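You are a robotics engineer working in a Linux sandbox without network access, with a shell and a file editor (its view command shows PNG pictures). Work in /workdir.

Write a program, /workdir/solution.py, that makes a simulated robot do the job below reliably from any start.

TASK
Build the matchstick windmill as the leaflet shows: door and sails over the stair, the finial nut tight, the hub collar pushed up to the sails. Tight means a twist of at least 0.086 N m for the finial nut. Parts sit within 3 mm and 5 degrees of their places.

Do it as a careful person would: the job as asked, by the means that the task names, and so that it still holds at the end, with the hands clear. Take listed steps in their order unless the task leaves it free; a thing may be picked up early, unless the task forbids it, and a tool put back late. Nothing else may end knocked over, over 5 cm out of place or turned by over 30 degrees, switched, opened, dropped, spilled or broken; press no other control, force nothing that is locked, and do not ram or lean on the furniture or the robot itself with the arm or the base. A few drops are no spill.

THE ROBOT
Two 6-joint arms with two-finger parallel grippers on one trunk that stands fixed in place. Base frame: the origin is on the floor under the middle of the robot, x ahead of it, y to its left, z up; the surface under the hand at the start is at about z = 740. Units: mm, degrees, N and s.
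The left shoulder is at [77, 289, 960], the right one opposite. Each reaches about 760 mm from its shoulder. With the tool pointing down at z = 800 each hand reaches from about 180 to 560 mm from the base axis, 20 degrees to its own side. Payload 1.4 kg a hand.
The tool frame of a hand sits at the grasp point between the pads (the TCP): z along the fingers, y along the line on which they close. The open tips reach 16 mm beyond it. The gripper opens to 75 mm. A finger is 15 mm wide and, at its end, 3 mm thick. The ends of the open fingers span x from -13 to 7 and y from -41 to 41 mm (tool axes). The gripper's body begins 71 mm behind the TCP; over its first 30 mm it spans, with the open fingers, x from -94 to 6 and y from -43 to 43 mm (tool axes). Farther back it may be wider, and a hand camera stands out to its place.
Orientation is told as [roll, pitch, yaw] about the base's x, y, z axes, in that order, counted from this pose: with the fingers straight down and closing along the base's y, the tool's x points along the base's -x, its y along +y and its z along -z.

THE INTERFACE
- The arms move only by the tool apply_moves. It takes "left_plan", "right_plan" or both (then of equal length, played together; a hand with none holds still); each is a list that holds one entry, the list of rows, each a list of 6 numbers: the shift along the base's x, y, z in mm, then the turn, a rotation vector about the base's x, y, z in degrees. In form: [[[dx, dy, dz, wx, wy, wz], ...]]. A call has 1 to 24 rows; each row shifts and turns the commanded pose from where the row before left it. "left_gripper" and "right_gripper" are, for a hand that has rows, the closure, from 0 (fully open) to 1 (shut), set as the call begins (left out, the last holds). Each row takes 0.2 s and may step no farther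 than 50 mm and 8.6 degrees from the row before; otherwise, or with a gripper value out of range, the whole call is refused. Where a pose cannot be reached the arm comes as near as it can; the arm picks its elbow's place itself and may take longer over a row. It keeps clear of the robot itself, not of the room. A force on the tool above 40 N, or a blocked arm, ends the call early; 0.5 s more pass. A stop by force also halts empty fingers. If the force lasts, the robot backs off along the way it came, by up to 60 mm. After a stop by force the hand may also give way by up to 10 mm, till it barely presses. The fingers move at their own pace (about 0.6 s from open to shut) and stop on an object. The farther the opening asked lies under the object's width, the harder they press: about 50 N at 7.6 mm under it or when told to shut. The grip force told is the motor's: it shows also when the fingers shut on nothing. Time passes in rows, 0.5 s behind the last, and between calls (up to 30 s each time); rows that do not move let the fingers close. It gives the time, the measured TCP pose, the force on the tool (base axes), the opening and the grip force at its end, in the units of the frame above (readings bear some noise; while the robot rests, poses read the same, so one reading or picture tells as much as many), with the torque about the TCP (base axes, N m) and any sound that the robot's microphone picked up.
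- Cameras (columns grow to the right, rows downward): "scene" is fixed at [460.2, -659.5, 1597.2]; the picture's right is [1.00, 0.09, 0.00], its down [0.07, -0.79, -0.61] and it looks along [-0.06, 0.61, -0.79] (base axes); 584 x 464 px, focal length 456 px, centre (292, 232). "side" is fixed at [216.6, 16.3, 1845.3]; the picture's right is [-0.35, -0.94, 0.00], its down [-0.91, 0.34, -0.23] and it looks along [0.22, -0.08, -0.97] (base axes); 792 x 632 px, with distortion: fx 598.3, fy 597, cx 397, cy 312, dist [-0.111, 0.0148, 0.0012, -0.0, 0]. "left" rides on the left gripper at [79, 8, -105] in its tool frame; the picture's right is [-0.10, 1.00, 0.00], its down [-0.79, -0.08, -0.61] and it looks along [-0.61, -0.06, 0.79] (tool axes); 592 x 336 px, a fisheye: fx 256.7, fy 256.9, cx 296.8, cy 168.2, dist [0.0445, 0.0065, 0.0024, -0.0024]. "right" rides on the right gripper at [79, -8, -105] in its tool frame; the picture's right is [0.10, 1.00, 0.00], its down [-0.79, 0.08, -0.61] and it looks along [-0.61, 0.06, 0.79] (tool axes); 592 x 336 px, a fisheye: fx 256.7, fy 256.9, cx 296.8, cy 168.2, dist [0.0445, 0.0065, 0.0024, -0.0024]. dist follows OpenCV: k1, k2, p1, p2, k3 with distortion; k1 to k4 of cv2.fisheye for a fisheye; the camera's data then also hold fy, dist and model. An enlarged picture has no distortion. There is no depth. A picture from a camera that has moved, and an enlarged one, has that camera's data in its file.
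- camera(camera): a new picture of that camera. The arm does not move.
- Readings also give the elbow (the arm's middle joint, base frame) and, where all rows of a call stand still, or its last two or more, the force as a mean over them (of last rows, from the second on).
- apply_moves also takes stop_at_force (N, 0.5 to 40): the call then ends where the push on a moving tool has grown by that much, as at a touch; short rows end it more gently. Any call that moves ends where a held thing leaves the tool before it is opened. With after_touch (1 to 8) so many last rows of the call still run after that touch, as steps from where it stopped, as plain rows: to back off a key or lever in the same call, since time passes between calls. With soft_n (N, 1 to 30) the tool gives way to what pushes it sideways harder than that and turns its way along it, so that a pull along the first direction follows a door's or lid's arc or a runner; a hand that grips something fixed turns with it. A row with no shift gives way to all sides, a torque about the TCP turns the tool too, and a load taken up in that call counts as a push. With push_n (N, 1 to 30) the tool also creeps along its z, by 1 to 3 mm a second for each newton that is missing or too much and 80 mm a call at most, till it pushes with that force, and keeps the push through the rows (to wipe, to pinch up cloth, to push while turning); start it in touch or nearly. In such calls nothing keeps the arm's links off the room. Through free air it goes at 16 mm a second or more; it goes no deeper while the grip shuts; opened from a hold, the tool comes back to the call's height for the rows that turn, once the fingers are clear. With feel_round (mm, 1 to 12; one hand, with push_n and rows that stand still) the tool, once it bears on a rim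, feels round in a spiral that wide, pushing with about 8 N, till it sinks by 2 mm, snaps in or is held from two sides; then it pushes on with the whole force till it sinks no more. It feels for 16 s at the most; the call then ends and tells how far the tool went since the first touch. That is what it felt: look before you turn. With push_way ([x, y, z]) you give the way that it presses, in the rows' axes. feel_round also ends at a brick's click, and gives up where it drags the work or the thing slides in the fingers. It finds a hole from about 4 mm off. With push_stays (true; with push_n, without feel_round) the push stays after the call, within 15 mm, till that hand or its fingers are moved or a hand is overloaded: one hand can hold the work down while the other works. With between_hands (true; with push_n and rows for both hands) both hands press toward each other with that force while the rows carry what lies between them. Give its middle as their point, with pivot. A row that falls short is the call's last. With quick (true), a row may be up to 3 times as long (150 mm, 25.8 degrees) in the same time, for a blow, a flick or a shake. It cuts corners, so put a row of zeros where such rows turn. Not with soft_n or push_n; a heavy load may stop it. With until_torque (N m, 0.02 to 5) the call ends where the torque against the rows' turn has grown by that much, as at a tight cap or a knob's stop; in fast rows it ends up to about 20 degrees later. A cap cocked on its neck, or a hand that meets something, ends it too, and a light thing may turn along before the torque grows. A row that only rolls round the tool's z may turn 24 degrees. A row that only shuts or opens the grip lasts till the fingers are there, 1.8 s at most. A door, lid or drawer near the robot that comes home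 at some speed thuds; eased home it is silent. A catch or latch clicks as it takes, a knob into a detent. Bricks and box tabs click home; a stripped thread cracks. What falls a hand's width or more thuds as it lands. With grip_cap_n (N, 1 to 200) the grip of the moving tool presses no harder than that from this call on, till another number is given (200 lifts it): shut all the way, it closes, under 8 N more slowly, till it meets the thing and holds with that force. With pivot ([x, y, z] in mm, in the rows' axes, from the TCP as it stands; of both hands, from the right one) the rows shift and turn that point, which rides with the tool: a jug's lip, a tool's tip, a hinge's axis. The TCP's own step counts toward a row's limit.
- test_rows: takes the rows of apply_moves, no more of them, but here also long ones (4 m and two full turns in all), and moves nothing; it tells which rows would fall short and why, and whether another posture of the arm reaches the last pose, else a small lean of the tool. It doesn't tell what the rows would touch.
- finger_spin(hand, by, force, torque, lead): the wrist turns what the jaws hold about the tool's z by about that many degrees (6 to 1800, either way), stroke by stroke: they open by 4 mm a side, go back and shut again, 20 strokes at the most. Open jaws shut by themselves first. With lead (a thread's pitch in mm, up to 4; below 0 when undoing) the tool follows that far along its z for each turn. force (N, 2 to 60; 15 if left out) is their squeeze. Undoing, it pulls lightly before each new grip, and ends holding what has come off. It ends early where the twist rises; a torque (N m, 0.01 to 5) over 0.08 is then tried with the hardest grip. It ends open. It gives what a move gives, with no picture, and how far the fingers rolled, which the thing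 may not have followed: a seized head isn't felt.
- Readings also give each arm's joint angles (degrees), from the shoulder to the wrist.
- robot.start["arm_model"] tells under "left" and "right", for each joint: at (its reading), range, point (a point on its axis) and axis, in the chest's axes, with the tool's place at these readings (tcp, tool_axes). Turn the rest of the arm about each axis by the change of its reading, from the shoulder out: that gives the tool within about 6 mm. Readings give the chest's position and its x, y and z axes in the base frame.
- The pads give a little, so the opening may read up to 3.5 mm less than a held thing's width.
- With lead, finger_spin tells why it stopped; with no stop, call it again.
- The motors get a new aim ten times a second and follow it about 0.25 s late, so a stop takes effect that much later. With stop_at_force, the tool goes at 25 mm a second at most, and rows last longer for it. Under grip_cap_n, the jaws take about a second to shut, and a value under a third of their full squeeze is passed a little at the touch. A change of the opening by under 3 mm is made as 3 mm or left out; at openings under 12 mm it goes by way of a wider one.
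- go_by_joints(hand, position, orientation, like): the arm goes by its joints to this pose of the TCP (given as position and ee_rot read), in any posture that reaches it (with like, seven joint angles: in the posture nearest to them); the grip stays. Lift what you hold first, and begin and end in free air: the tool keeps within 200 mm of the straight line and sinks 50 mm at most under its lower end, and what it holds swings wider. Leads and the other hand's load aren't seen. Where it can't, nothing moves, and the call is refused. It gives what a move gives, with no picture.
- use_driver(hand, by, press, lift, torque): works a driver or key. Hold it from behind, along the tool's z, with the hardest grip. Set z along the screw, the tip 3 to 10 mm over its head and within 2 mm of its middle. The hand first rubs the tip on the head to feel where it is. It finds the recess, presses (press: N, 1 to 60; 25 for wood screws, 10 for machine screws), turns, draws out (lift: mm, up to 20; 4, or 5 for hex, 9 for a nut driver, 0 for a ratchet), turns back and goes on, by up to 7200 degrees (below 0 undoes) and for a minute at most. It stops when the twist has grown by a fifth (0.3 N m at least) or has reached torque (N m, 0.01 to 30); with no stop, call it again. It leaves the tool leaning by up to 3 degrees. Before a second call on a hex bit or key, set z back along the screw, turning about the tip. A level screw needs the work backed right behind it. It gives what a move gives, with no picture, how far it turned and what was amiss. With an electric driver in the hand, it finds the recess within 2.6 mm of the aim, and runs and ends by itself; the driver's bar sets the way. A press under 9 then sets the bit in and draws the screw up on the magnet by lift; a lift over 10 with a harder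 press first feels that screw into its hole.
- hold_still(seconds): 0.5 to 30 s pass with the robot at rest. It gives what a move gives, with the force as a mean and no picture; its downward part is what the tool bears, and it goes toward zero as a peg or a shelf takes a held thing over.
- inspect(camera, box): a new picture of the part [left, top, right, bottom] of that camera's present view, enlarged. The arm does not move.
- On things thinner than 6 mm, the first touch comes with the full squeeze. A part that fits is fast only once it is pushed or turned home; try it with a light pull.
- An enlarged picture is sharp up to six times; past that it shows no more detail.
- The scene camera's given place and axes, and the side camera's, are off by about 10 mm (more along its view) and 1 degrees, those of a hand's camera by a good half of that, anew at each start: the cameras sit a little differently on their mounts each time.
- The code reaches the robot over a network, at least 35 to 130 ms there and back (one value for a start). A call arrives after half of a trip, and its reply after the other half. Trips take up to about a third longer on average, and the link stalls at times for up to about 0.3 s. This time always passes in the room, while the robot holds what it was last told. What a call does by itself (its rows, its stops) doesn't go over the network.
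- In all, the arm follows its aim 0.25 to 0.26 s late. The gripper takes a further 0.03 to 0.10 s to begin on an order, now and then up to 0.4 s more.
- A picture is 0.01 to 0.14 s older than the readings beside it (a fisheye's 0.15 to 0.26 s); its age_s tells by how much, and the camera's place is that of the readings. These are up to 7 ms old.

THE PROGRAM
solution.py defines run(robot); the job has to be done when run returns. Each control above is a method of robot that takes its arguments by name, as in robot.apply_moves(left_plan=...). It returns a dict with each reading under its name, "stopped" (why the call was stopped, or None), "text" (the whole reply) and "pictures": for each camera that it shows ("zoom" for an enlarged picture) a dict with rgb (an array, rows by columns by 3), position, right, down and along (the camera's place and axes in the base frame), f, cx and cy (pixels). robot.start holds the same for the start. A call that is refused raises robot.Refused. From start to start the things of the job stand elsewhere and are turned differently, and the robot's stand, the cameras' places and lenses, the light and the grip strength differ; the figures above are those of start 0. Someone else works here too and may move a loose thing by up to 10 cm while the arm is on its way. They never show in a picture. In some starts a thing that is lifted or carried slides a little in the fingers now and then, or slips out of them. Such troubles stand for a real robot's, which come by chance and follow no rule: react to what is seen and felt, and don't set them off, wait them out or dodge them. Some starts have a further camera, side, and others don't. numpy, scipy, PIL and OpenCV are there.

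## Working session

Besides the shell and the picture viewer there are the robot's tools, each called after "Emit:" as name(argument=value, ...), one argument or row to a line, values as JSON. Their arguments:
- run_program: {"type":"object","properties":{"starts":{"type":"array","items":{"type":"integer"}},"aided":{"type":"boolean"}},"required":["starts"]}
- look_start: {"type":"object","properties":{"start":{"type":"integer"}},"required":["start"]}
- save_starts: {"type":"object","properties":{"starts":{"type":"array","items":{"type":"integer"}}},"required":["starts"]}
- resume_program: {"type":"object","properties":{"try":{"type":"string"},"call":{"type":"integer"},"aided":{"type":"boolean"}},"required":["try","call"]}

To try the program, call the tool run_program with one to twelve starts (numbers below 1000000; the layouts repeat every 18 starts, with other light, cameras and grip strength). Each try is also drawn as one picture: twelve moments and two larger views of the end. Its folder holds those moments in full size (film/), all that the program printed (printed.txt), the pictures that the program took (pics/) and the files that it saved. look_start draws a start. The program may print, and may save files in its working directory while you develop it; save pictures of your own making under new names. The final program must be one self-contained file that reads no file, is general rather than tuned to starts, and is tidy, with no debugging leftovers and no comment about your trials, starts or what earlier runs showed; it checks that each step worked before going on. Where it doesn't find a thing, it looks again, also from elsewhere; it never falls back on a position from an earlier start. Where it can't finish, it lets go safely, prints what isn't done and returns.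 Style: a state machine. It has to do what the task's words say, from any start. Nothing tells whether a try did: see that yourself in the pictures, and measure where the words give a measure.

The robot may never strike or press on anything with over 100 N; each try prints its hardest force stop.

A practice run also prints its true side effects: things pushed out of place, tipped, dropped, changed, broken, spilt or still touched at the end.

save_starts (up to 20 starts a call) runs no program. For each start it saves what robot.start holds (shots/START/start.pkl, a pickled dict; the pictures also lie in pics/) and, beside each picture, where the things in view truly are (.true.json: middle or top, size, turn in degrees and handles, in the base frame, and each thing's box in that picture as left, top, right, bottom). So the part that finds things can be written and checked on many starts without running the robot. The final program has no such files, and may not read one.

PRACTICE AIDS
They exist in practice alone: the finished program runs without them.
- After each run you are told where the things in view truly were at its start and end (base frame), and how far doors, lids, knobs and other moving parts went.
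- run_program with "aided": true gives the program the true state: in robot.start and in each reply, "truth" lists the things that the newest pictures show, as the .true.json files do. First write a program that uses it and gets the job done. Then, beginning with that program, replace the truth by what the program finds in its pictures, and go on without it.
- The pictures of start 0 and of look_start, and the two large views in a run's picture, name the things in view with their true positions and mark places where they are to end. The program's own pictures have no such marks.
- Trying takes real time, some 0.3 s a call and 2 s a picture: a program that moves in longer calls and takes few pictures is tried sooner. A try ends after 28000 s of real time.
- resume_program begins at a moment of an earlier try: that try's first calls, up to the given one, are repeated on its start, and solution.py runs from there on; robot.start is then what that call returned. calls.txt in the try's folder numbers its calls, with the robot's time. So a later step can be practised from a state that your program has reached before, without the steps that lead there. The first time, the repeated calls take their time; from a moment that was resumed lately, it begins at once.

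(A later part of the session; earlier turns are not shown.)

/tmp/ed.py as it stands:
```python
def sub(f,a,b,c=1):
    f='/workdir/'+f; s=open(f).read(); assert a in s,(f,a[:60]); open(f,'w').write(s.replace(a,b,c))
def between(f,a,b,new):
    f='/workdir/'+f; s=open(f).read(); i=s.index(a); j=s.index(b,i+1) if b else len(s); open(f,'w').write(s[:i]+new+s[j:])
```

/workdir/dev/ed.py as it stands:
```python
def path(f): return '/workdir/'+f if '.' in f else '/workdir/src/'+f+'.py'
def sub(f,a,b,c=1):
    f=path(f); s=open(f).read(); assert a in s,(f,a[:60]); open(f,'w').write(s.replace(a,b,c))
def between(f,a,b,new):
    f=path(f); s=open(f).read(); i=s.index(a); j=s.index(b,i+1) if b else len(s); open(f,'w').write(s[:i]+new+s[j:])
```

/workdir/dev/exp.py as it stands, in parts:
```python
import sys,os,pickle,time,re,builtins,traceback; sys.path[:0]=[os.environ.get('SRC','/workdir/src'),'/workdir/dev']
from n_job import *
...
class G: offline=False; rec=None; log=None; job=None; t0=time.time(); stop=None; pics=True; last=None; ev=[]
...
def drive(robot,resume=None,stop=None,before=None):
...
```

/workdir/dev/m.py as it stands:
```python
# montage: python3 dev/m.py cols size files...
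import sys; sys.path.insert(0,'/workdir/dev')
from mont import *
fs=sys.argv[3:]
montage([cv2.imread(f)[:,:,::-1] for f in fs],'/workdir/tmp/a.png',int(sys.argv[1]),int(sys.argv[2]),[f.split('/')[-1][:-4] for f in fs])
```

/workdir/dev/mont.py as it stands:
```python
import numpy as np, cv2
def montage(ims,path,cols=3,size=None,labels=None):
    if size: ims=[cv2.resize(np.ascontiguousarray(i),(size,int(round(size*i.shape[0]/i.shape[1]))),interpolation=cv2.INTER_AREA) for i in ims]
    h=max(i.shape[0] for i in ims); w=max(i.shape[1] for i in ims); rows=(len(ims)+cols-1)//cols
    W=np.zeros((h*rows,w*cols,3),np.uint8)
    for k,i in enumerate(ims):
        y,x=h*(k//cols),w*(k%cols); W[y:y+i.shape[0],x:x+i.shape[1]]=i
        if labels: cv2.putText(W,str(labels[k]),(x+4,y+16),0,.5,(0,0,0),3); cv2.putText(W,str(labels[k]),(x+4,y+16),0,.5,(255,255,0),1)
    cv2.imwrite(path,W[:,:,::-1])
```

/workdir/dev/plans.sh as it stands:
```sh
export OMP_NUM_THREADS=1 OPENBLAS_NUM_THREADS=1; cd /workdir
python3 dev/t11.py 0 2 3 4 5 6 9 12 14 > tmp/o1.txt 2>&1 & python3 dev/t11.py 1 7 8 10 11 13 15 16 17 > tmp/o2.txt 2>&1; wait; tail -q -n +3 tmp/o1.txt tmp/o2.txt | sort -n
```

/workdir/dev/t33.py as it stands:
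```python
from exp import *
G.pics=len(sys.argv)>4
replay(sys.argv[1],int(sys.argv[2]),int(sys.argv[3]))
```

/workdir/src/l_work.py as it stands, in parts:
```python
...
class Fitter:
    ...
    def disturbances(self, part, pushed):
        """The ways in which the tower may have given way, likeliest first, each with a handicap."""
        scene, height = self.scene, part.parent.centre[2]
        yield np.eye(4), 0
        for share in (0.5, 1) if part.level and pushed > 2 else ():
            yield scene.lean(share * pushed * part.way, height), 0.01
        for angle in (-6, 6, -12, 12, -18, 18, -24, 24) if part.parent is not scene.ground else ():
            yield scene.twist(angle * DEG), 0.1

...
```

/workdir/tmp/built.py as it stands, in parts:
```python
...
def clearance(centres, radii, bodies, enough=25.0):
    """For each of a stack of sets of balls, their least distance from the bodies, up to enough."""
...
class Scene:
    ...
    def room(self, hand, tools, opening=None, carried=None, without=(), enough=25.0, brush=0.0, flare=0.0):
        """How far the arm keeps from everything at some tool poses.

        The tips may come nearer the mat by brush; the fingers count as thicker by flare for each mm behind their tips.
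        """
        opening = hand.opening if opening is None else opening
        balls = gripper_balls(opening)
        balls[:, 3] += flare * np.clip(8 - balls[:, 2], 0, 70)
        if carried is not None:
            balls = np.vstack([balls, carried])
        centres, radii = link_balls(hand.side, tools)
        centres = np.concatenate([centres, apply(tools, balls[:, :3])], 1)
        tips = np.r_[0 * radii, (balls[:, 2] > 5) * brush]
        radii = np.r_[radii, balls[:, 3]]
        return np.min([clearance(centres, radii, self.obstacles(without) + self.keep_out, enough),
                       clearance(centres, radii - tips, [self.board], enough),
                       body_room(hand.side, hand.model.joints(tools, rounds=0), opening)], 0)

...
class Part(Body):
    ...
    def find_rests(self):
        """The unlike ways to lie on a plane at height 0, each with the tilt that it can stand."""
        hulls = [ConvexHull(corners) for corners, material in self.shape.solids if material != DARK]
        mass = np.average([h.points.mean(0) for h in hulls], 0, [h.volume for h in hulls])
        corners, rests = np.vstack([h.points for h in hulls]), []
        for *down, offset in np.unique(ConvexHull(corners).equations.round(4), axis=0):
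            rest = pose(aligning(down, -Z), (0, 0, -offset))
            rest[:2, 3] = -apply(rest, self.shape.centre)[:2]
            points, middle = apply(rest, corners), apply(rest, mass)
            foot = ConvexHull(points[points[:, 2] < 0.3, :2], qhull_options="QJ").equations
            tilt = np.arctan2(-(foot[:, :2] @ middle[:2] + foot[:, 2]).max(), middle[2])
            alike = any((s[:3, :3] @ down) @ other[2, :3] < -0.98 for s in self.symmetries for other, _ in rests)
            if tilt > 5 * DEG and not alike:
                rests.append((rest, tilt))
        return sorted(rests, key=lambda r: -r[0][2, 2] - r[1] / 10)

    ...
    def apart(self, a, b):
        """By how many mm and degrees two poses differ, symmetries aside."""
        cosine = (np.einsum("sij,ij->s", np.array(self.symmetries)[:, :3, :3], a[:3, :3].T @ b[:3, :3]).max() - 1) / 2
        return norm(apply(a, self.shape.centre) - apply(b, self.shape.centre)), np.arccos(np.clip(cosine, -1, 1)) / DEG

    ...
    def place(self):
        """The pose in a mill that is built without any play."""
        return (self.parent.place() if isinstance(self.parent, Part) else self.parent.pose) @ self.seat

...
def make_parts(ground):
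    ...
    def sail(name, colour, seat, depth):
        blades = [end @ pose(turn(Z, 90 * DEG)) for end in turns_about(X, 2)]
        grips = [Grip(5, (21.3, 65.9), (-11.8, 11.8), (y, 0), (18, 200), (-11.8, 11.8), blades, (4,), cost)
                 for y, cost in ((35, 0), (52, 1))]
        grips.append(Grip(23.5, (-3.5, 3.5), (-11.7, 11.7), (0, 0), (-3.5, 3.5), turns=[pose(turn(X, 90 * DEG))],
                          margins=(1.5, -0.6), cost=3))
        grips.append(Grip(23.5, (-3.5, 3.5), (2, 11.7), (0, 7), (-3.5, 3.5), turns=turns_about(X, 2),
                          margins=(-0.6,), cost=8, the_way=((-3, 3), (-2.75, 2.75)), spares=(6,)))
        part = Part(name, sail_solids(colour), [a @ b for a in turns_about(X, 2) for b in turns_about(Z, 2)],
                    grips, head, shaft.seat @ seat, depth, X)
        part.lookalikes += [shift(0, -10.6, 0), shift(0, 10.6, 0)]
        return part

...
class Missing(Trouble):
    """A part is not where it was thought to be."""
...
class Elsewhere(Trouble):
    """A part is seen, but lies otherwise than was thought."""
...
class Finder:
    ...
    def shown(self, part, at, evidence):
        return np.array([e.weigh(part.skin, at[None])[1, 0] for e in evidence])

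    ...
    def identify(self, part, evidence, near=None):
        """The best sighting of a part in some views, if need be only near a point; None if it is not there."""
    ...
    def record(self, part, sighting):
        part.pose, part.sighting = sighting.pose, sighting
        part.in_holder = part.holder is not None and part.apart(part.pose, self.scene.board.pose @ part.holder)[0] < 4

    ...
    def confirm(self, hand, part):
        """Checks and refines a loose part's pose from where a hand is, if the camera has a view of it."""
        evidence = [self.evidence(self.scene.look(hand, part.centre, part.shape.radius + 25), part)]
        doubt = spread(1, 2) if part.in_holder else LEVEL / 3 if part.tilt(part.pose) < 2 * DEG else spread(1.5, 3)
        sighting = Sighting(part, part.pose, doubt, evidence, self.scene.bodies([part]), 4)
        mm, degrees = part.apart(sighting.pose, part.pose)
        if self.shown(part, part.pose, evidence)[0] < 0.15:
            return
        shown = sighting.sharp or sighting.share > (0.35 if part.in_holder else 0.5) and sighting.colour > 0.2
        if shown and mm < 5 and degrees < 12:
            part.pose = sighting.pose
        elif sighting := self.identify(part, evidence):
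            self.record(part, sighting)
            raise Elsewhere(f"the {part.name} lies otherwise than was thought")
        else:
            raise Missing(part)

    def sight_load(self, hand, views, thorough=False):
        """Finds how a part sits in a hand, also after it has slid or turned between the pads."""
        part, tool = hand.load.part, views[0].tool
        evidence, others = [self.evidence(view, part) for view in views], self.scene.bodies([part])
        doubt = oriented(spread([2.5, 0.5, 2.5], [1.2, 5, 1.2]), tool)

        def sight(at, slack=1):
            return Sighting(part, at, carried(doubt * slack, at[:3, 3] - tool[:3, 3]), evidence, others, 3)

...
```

View /workdir/tmp/a.png

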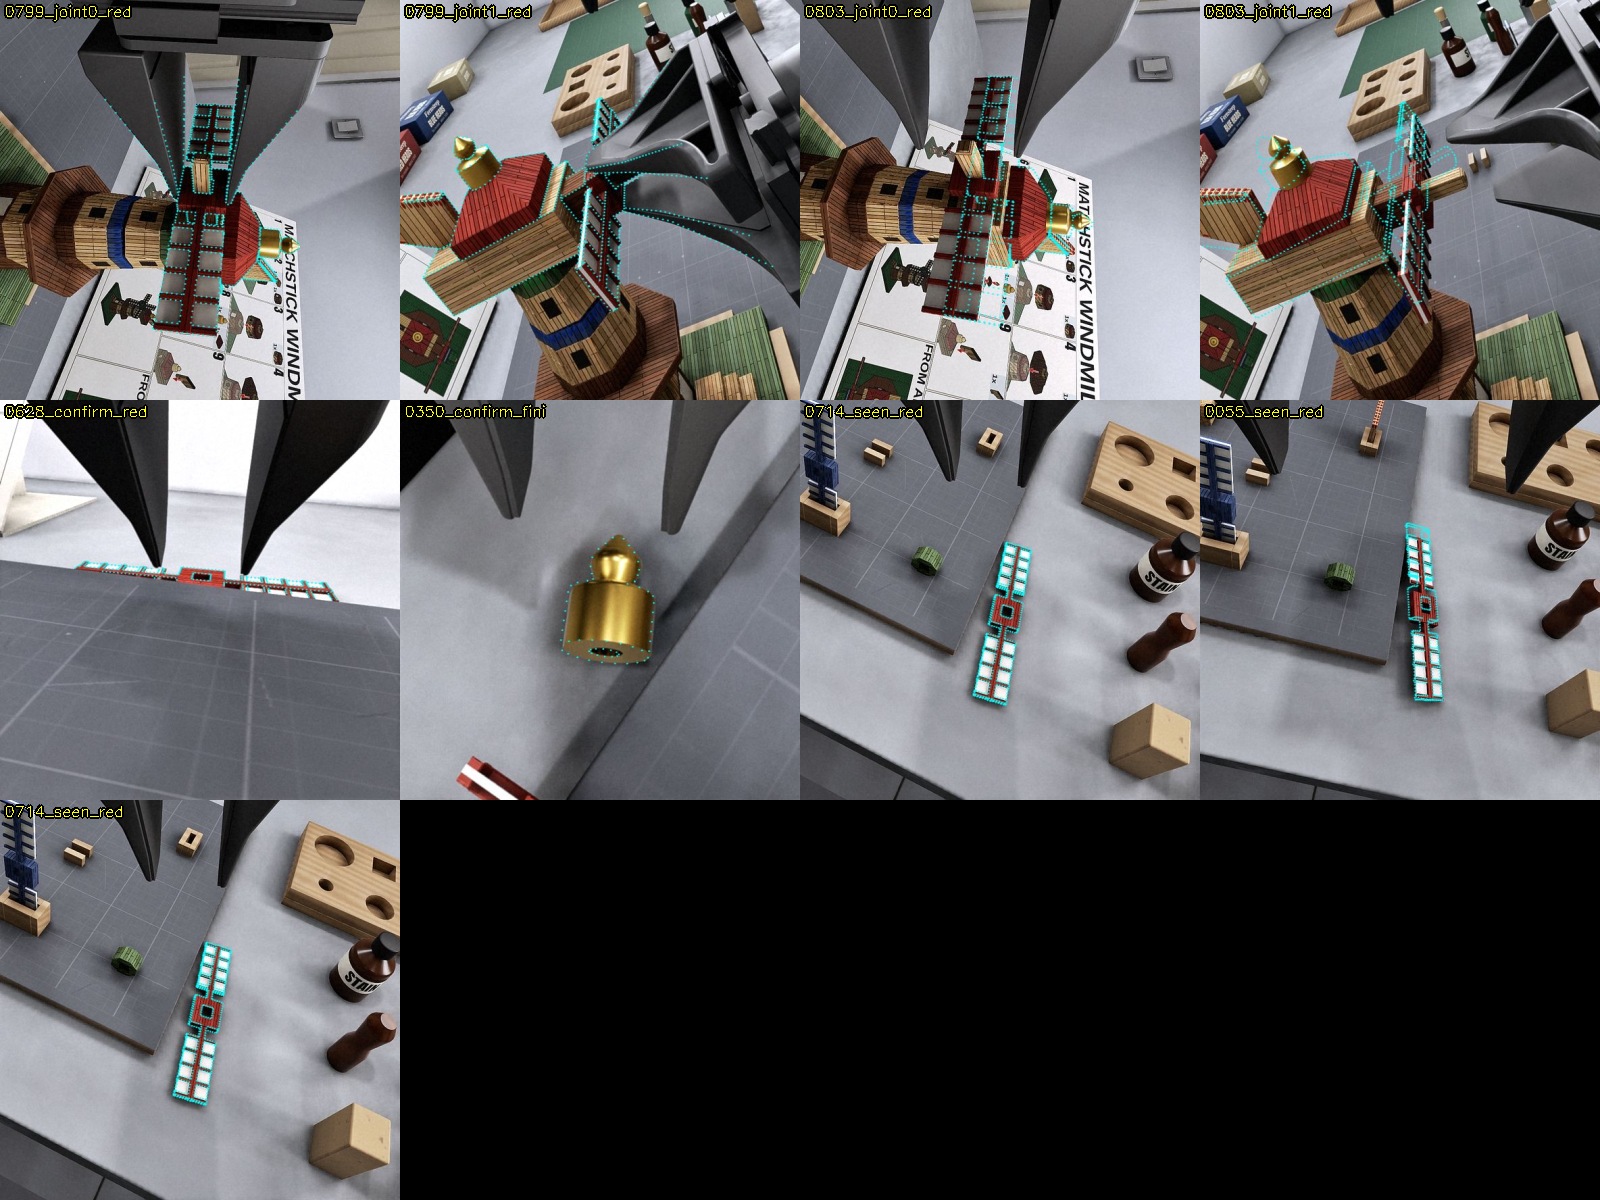

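```bash
cd /workdir && export OMP_NUM_THREADS=1 OPENBLAS_NUM_THREADS=1; cp -r src tmp/src_050; cat > tmp/e6.py <<'EOF'
import sys; sys.path.insert(0,'/workdir/dev')
from ed import *
sub('h_scene','clearance(centres, radii - tips, [self.board], enough)','clearance(centres + np.outer(tips, Z), radii, [self.board], enough)')
sub('h_scene','''        The tips may come nearer the mat by brush; the fingers count as thicker by flare for each mm behind their tips.''',
'''        The tips count as higher over the mat by brush, and the fingers as thicker by flare for each mm behind them.''')
sub('i_parts','(-11.8, 11.8), blades, (4,), cost)','(-11.8, 11.8), blades, (4, 13), cost)')
sub('i_parts','if tilt > 5 * DEG and not alike','if tilt > 1.8 * DEG and not alike')
sub('l_work','''        for angle in (-6, 6, -12''','''        if part.parent is not scene.ground:
            yield part.parent.place() @ inv(part.parent.pose), 0.06
        for angle in (-6, 6, -12''')
between('k_find','''        mm, degrees = part.apart(sighting.pose, part.pose)
        if self.shown''','    def sight_load','''        if self.shown(part, part.pose, evidence)[0] < 0.15:
            return

        def is_near(found):
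            return np.less(part.apart(found.pose, part.pose), (5, 12)).all()

        if not (is_near(sighting) and (sighting.sharp or sighting.share > (0.35 if part.in_holder else 0.5)
                                       and sighting.colour > 0.2)):
            found = self.identify(part, evidence)
            if found and not is_near(found):
                self.record(part, found)
                raise Elsewhere(f"the {part.name} lies otherwise than was thought")
            if not found and not (is_near(sighting) and sighting.share > 0.42 and sighting.colour > -0.5):
                raise Missing(part)
            sighting = sighting if sighting.share > 0.35 and is_near(sighting) else found
        part.pose = sighting.pose

''')
EOF
python3 tmp/e6.py; timeout 550 bash dev/plans.sh 2>&1 | sed 's/ <l[0-9]*\/0>//g' | cut -c1-200; sed -n 2p tmp/o1.txt
```

```text
0 [474.  30.] 5s roof:R18 fini:R21
1 [474.  30.] 5s stai:LL6 head:L14 fini:R12
2 [374.  80.] 6s stai:LL4 head:L13 wind:RL6
3 [374. 180.] 15s head:RL12 roof:RL11 fini:L18 tail:L17 wind:LL6 red :R16 hub :R19
4 [374.  30.] 8s wind:RL6 hub :RL7
5 [474.  80.] 11s stai:LL5 head:R17 roof:R17 tail:RL13 red :L18
6 [424. 180.] 8s stai:FAIL roof:R16 tail:RL11 hub :RL6
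7 [424. 180.] 34s (blue aside for fini) fini:R42 tail:RL11 hub :RL6
8 [474.  80.] 17s stai:LL5 head:RR19 roof:R14 fini:R25 tail:RL15
9 [474. 130.] 17s head:R22 fini:RL28 tail:RL13 hub :R16
10 [524. 180.] 13s stai:LL5 head:RLL12 roof:RL12 tail:RL18 red :L26
11 [474. 230.] 14s stai:L19 fini:RL27 tail:RL14 red :L14
12 [474. 130.] 24s stai:LL5 head:LL14 roof:RL11 fini:R21 tail:RL12 red :R13 hub :R16
13 [424.  80.] 38s roof:R14 fini:LL31 tail:R13 hub :RL6
14 [374. 180.] 14s stai:LL4 roof:L13 fini:LL22 tail:L17 wind:LL6 red :L17 hub :R19
15 [474. 130.] 16s door:LL6 roof:R22 fini:L22 tail:RL12 hub :R16
16 [424.  80.] 7s stai:L16 tail:R13 red :R15 hub :RL6
17 [474.  30.] 6s head:R15 red :RR35
[('stair', 109, [65, 25, 25, 23, 6, 23]), ('door tier', 408, [62, 22, 22, 22, 22, 22, 22, 22, 22, 5, 5, 5, 5, 13, 13, 13, 13, 15]), ('wide tier', 408, [60, 22, 22, 7, 16, 15]), ('gallery', 360, [80, 6, 14, 18]), ('medium tier', 396, [57, 22, 22, 11, 19, 16]), ('narrow tier', 396, [54, 22, 22, 4, 13, 16]), ('head', 160, [56, 32, 32, 18, 18, 18, 19]), ('roof', 144, [65, 7, 38]), ('finial nut', 816, [48, 9, 3]), ('tail vane', 200, [10, 80, 80, 9, 8]), ('wind shaft', 272, [34, 6, 5]), ('red sail', 691, [16, 73, 2]), ('blue sail', 691, [16, 73, 2]), ('hub collar', 544, [23, 61, 23])]
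```

```bash
cd /workdir/dev && export OMP_NUM_THREADS=1 OPENBLAS_NUM_THREADS=1; python3 t33.py 050_start50 1094 1152 2>&1 | tail -6 | cut -c1-150; sed -n 34,62p exp.py | cut -c1-200 | grep -n "def restore" -A6; cd ..; cat > solution.py <<'EOF'
import sys; sys.path.insert(0,'/workdir/dev')
from exp import *
def run(robot):
    drive(robot,resume=('050_start50',1094),stop=lambda j,n: n=='recover' and len(G.ev)>5)
EOF
```

```text
1094 == locate blue sail 8s
1099  bymill 0.09/103 [-0.4 0.4 -0.9|0.1 0.2 0.0]
diverged at 1100 apply_moves inspect
20:def restore(job,d,lens,robot):
21-    S=job.scene; P=job.parts; rec=robot and Rec(robot,d['n']); S.robot=rec or S.robot; G.job=job
22-    for h,x,l,r,le in zip(S.hands,d['H'],d['L'],d['R'],lens):
23-        h.__dict__.update(x); h.robot=rec; h.reply=r; h.lens=le; h.load=l and Load(P[l[0]],l[1],l[2])
24-    S.set_board(d['board']); S.ground.pose=d['ground']; job.done=d['done']; job.part=None if d['part'] is None else P[d['part']]
25-    if 'survey' in job.done: S.keep_out=[S.surroundings]
26-    for p,x in zip(P,d['P']):
```

Emit:
resume_program(
  try="050_start50",
  call=1094,
)

```text
start 50: the program ran to its end; ended at 3152 s after 547 calls; force stops 0; side effects: mill hub is still touched; picture: runs/051_start50/film.png
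truly, at the start (base frame, mm): door tier middle [487.0, 297.0, 772.0], turned 38.0 degrees; wide tier middle [315.0, 620.0, 768.0], turned 30.0 degrees; mill gallery middle [435.0, 492.0, 766.0], turned 45.0 degrees; medium tier middle [254.0, 295.0, 772.0], turned 148.0 degrees; narrow tier middle [322.0, 449.0, 772.0], turned 103.0 degrees; door stair middle [334.0, 283.0, 758.0], turned 55.0 degrees; mill head middle [391.0, -124.0, 781.0], turned 171.0 degrees; mill roof middle [533.0, -105.0, 760.0], turned 150.0 degrees; tail vane middle [443.0, -185.0, 778.0], turned -90.0 degrees; wind shaft middle [300.0, 40.0, 760.0], turned -90.0 degrees; sail arm middle [217.0, -138.0, 752.0], turned -87.0 degrees; sail arm middle [274.0, -95.0, 818.0], turned -176.0 degrees; hub collar middle [274.0, -190.0, 763.0], turned -90.0 degrees; finial nut middle [495.0, 185.0, 761.0], turned 15.0 degrees; mill ground middle [389.0, 180.0, 763.0], turned -90.0 degrees; windmill kit board middle [374.0, 180.0, 759.0], turned -90.0 degrees
truly, at the end (base frame, mm): door tier middle [400.0, 180.0, 785.0], turned -90.0 degrees; wide tier middle [401.0, 180.0, 815.0], turned -88.0 degrees; mill gallery middle [402.0, 180.0, 839.0], turned 2.0 degrees; medium tier middle [403.0, 180.0, 863.0], turned -178.0 degrees; narrow tier middle [404.0, 180.0, 893.0], turned 92.0 degrees; door stair middle [351.0, 180.0, 770.0], turned -89.0 degrees; mill head middle [413.0, 180.0, 931.0], turned -88.0 degrees; mill roof middle [406.0, 179.0, 939.0], turned -179.0 degrees; tail vane middle [448.0, 181.0, 940.0], turned -88.0 degrees; wind shaft middle [361.0, 178.0, 918.0], turned -89.0 degrees; sail arm middle [355.0, 178.0, 917.0], turned -93.0 degrees; sail arm middle [348.0, 178.0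, 917.0], turned -9.0 degrees; hub collar middle [323.0, 185.0, 914.0], turned -86.0 degrees; finial nut middle [407.0, 179.0, 963.0], turned -167.0 degrees; mill ground middle [389.0, 180.0, 763.0], turned -90.0 degrees; windmill kit board middle [374.0, 180.0, 759.0], turned -90.0 degrees
setback: the blue sail is not where it was
setback: the blue sail is not where it was
setback: the hub collar does not go on
setback: the hub collar does not go on
setback: the hub collar does not go on
setback: the hub collar does not go on
stopped at recover hub collar
calls 1641 3597s
```

```bash
cd /workdir; rm -rf runs/051_start50/pics; grep -a "seen blue\|!!\| plan \|seat \|== accept" runs/051_start50/log.txt | cut -c1-140 | head -24; awk '/== join hub/{f++} f==1' runs/051_start50/log.txt | grep -a "rel\|peck\|entered\|push\|!!" | head -40 | cut -c1-110
```

```text
1104  seen blue sail [-113.5   25.2   65.9] up [-0.0, 1.0, -0.0] s0.63 c0.2 lead 97.9 n2
1104 == plan blue sail 1998s
1104  plan L cost 1.8 w 5 open 21 21 lean 20 q [  3.   1. 115.  61.  69.  95.]
1107  seen blue sail [-113.1   25.4   76.9] up [0.04, 1.0, -0.02] s0.66 c0.9 lead 15.4 n1
1111 !! the blue sail is not where it was examine<locate<run
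1135  seen blue sail [-113.3   25.2   65.9] up [0.0, 1.0, 0.0] s0.59 c0.2 lead 74.0 n2
1138 !! the blue sail is not where it was examine<locate<run
1153  seen blue sail [-113.5   25.2   66. ] up [0.0, 1.0, 0.0] s0.66 c0.3 lead 46.9 n1
1157  seen blue sail [-113.6   25.2   65.9] up [0.0, 1.0, -0.0] s0.59 c0.3 lead 98.0 n2
1157 == plan blue sail 2134s
1157  plan L cost 1.8 w 5 open 21 21 lean 30 q [ 13.  -0. 110.  59.  59. -73.]
1166 == plan blue sail 2153s
1166  plan L cost 0.1 w 5 open None 21 lean 29 q [ 14.  -0. 110.  59.  60. -73.]
1208  seat 0.9 aside 1.8 abs [0.9 1.4 -2.6|0.1 -2.4 0.5]
1208 == accept blue sail 2308s
1208 == plan hub collar 2308s
1208  plan R cost 6.5 w 22 open 38 38 lean 49 q [  65.   26.  108.   -1.   90. -105.]
1218 == plan hub collar 2324s
1218  plan R cost 3.1 w 22 open None 38 lean 49 q [  65.   25.  108.   -1.   90. -105.]
1316 !! the hub collar does not go on join<run
1320 == plan hub collar 2638s
1320  plan R cost 4.1 w 22 open None 38 lean 49 q [  65.   25.  108.   -1.   91. -106.]
1414 !! the hub collar does not go on join<run
1418 == plan hub collar 2913s
1227   rel [-4.3 0.4 -0.0|-0.2 0.6 0.2]
1229  peck 4.2 [-0.3  1.7 -0.2]
1231   rel* [-0.2 1.0 -1.5|0.6 -0.1 -1.2]
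1231  entered -0.2 1.8
1234   rel [-3.4 1.3 0.8|0.3 0.0 0.4]
1239  peck 4.1 [-1.1  1.6 -0.7]
1241   rel* [-0.1 0.7 -1.0|0.5 -0.7 -1.2]
1241  entered -0.1 1.2
1244   rel* [-0.2 1.0 -1.4|0.5 -1.0 -1.0]
1244  push 15.9 3.1 [-2.  -4.1  0.3]
1247   rel [-4.2 -0.5 -2.9|0.1 -0.1 0.0]
1251  peck 4.3 [-1.8 -0.8  0. ]
1253   rel* [-0.2 0.8 -0.0|1.1 -1.8 -1.9]
1253  entered -0.2 0.8
1256   rel* [-0.4 1.1 -0.6|0.4 -0.3 0.9]
1256  push 16.1 1.1 [-2.7 -3.6 -0.3]
1259   rel [-4.8 2.3 0.7|0.4 -0.1 -0.1]
1260  peck 2.8 [-0.2  0.2 -0.5]
1262   rel* [-0.4 -1.5 -1.7|0.0 -0.6 -1.7]
1262  entered -0.4 2.2
1265   rel [-3.3 0.3 -0.6|-0.0 -0.1 -0.5]
1269  peck 4.0 [-1.1  0.6  0. ]
1271   rel* [0.0 0.5 -0.5|0.5 -1.4 -2.5]
1271  entered 0.0 0.8
1274   rel* [-0.2 1.8 -2.0|0.3 -0.9 0.4]
1274  push 15.7 2.6 [-2.3 -2.3 -0.9]
1277   rel [-3.6 0.1 -3.0|-0.1 0.1 0.5]
1281  peck 4.2 [ 0.3  1.2 -0.1]
1283   rel* [-0.2 -1.4 -1.7|0.5 -4.4 -2.0]
1283  entered -0.2 2.2
1286   rel [-4.9 -0.4 -4.6|-0.4 0.4 -0.6]
1289  peck 3.7 [-0.6  0.8  1.5]
1291   rel* [-0.2 0.5 0.5|0.6 -2.5 -3.9]
1291  entered -0.2 0.7
1294   rel* [-0.2 1.9 -2.4|0.1 0.0 0.3]
1294  push 15.9 1.6 [-1.6 -2.3 -1.6]
1297   rel [-6.1 1.1 -3.8|-0.3 -0.2 -0.4]
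1311  peck 4.7 [-0.8  0.4  0.5]
1313   rel* [0.2 0.3 -0.4|0.8 -2.8 -4.0]
1313  entered 0.2 0.5
```

```bash
cd /workdir && export OMP_NUM_THREADS=1 OPENBLAS_NUM_THREADS=1; awk '$1>=1208 && $1<=1231' runs/051_start50/log.txt | grep -a "confirm\|load\|joint\|closed\|missed" | cut -c1-175; grep -a "seen hub" runs/050_start50/log.txt runs/051_start50/log.txt | cut -c1-140;  python3 dev/m.py 3 560 runs/051_start50/o/1227_joint* runs/051_start50/o/1313_joint* $(ls runs/051_start50/o/*confirm_hub* | head -1) $(ls runs/051_start50/o/*load*hub* | head -1)
```

```text
1208  joint own [-0.5 1.4 -2.1|-0.1 -2.2 0.8] 0.62 par [0.3 0.2 -0.1|0.1 -0.2 -0.4] 0.90 0.8 0.7 0.5 0.7 0.7
1214  confirm [0.3 0.2 -0.0|0.0 -0.0 1.8] s0.91 c1.3 cam 0.72/44
1215  missed [0.4 -0.8 0.1|0.0 0.2 0.2]
1216  closed 21.0 22
1218  load [-0.4 -0.0 -0.7|-0.0 -0.2 0.0] s0.89 c1.1 n1 cam 0.72/48
1224  joint own [0.4 -0.8 1.4|-0.0 0.5 0.5] 0.77 par [-0.0 0.3 0.1|-0.1 0.1 0.2] 0.90 hand [0.2 0.2 0.5|-0.0 0.0 0.0] 0.59 1.0 0.0 0.0 0.8 0.8 0.6
1224  load [0.3 -0.8 1.1|0.2 0.4 0.6] s0.77 c1.2 n1 cam 0.87/500 0.89/234
1224  joint own [0.0 0.1 0.3|-0.0 0.0 0.1] 0.75 par [-0.0 0.3 0.1|-0.1 0.1 0.2] 0.91 hand [0.2 0.2 0.5|-0.0 0.0 0.0] 0.58 1.0 0.0 0.0 0.8 0.8 0.7
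1227  joint own [0.4 0.1 0.8|-0.1 0.3 0.2] 0.78 par [-0.1 -0.0 0.2|-0.0 0.1 -0.0] 0.96 hand [0.3 0.3 0.4|-0.0 0.0 0.0] 0.58 1.0 0.0 0.0 0.8 0.8 0.7
1231  joint own [-0.1 0.4 0.2|-0.1 -0.1 0.0] 0.78 par [3.6 0.0 0.8|-0.1 1.3 1.1] 0.93 hand [-0.3 0.8 0.8|0.1 -0.2 0.1] 0.63 1.0 0.0 0.0 0.8 0.8 0.6
runs/050_start50/log.txt:56  seen hub collar [ -99.8 -370.    11. ] up [0.0, 0.71, -0.71] s0.82 c1.0 lead 0.1 n2[ WARN:0@0.018] global loadsave.cpp:275 findDecoder imread_('runs/051_start50/o/1214_confirm_hub'): can't open/read file: check file path/integrity
Traceback (most recent call last):
  File "/workdir/dev/m.py", line 5, in <module>
    montage([cv2.imread(f)[:,:,::-1] for f in fs],'/workdir/tmp/a.png',int(sys.argv[1]),int(sys.argv[2]),[f.split('/')[-1][:-4] for f in fs])
             ~~~~~~~~~~~~~^^^^^^^^^^
TypeError: 'NoneType' object is not subscriptable
```

View /workdir/tmp/a.png

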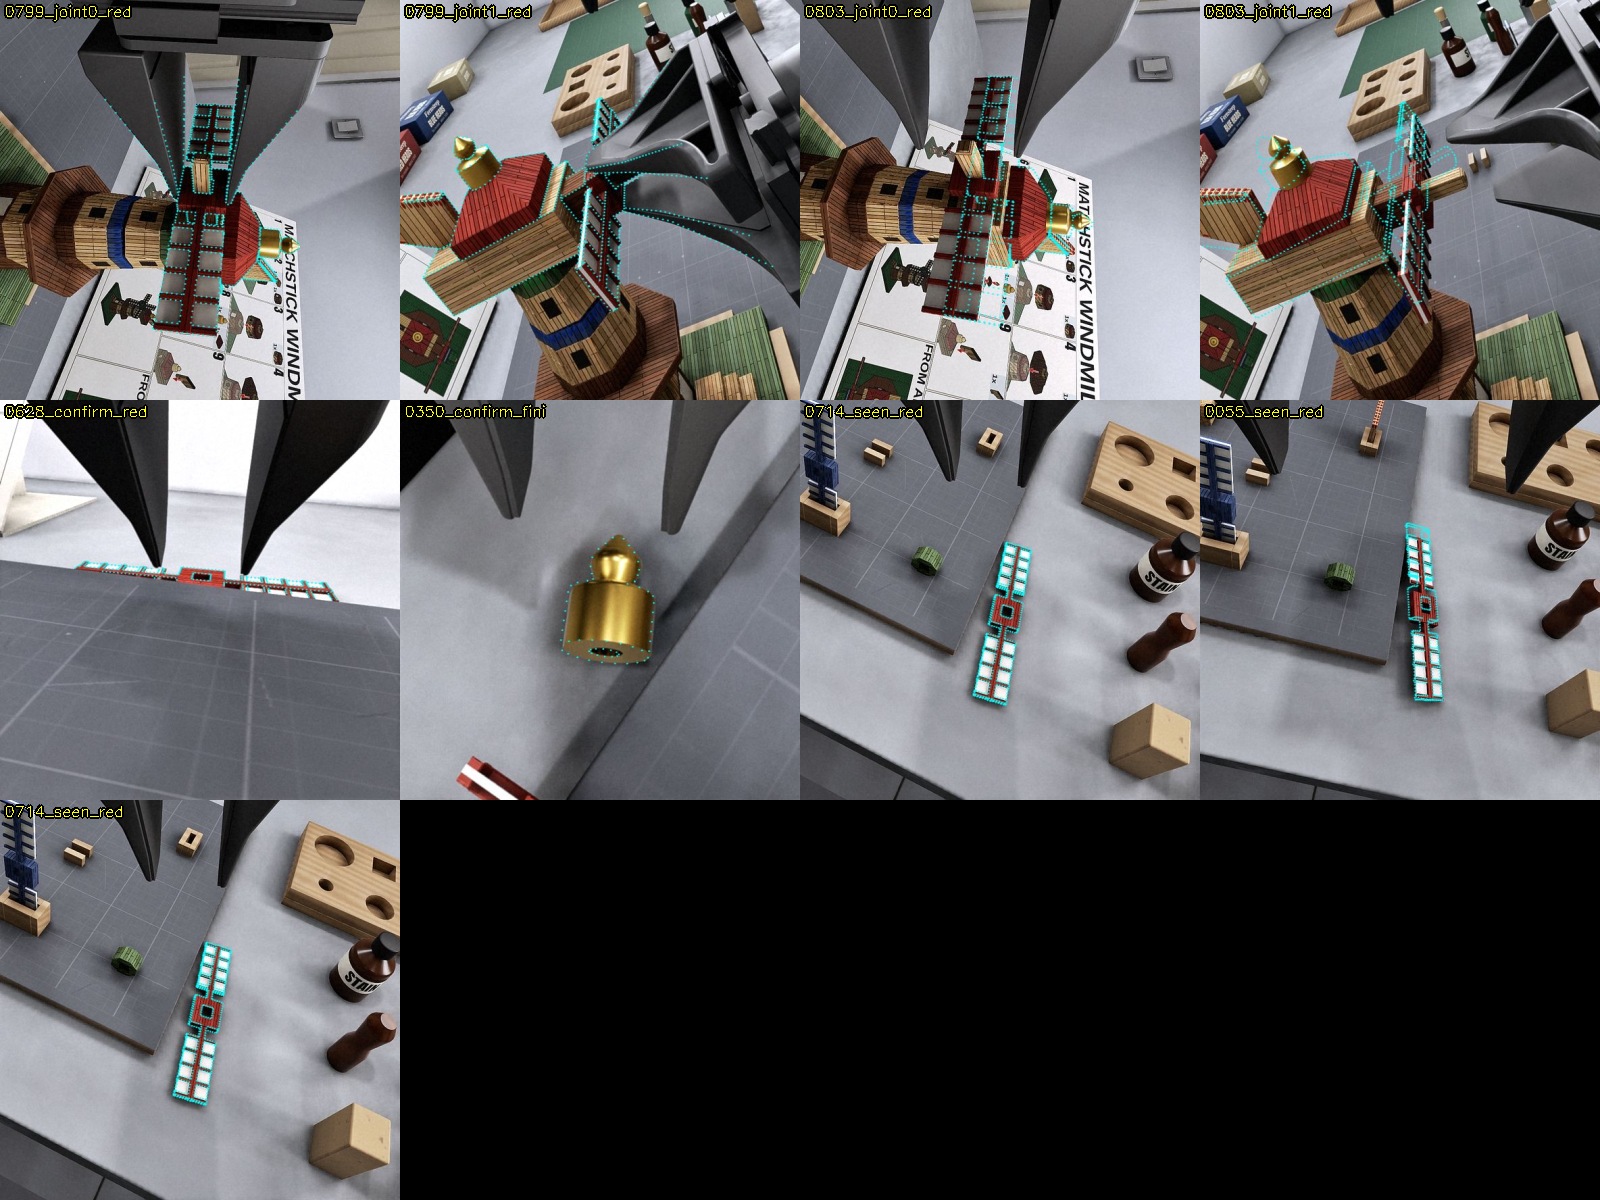

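```bash
cd /workdir && export OMP_NUM_THREADS=1 OPENBLAS_NUM_THREADS=1; python3 dev/pic.py 400 051_start50:1214 051_start50:1218 051_start50:1223 051_start50:1224 2>&1 | tail -1; grep -n -A6 "^def collar_solids" src/d_kit.py; for r in runs/047_start* runs/050_start*; do echo $r $(grep -a "seen hub" $r/log.txt | sed 's/.*up/up/; s/s0.*lead/lead/' | head -4); done | cut -c6-200; sed -n '/^class Evidence/,/^class Sighting/p' src/k_find.py | sed -n '/def weigh_closely/,$p'
```

```text
83:def collar_solids():
84-    return placed(LAID, [stack(8, [(-6, 22), (6, 22)], GREEN)]) + [box(12.2, 8.4, 8.4, DARK)]
85-
86-
87-def ground_solids():
88-    solids = [box(*GROUND_SIZE[:2], (0, 12), GREEN), peg(12, at=(10, 0)), peg(12, 9, 7, at=(-30, 0))]
89-    for sign in (-1, 1):
047_start37 up [-0.0, 1.0, -0.0] lead 0.5 n2 up [0.0, 1.0, 0.0] lead 5.3 n3
047_start39 up [0.0, 1.0, -0.0] lead 1.9 n2 up [0.0, 1.0, -0.0] lead 1.9 n3 up [-0.0, 1.0, 0.0] lead 4.1 n4
047_start43 up [-0.0, 1.0, 0.0] lead 0.3 n1 up [-0.0, 0.71, 0.71] lead 2.4 n1 up [-0.0, 1.0, -0.0] lead 0.6 n1 up [0.0, 1.0, 0.0] lead 0.8 n1
047_start44 up [0.0, 1.0, -0.0] lead 1.1 n2
047_start46 up [0.0, 1.0, -0.0] lead 1.1 n2
047_start47 up [0.0, 1.0, -0.0] lead 0.4 n2 up [0.0, 1.0, -0.0] lead 2.3 n3
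050_start48 up [0.0, 1.0, 0.0] lead 1.9 n2 up [-0.0, 1.0, -0.0] lead 5.3 n3
050_start49 up [-0.0, 1.0, 0.0] lead 1.7 n2 up [-0.0, 1.0, 0.0] lead 4.4 n3
050_start50 up [0.0, 0.71, -0.71] lead 0.1 n2
050_start51 up [0.0, 1.0, -0.0] lead 0.9 n2 up [-0.0, 1.0, 0.0] lead 2.8 n3
050_start52 up [-0.0, 1.0, -0.0] lead 2.7 n2
050_start53 up [-0.0, 1.0, 0.0] lead 2.9 n2
    def weigh_closely(self, body):
        """The odds summed over the area that a body covers, and that area, in square mm."""
        view, step = self.view, max(0.6, body.shape.radius / 50)
        scale = view.f / max(view.local(body.centre)[2], 30)
        corners = np.clip(view.project(apply(body.pose, body.shape.corners)), 0, view.size)
        uv = np.stack(np.meshgrid(*(np.arange(low, high, step * scale) for low, high in
                                    zip(corners.min(0), corners.max(0)))), -1).reshape(-1, 2)
        materials = view.cast(uv, [body])[1]
        odds, seen = self.look_up(uv[materials != OTHER], materials[materials != OTHER])
        return np.array([odds[seen].sum(dtype=float), seen.sum()]) * step ** 2 * self.nearness(view.f / scale)


class Sighting:
```

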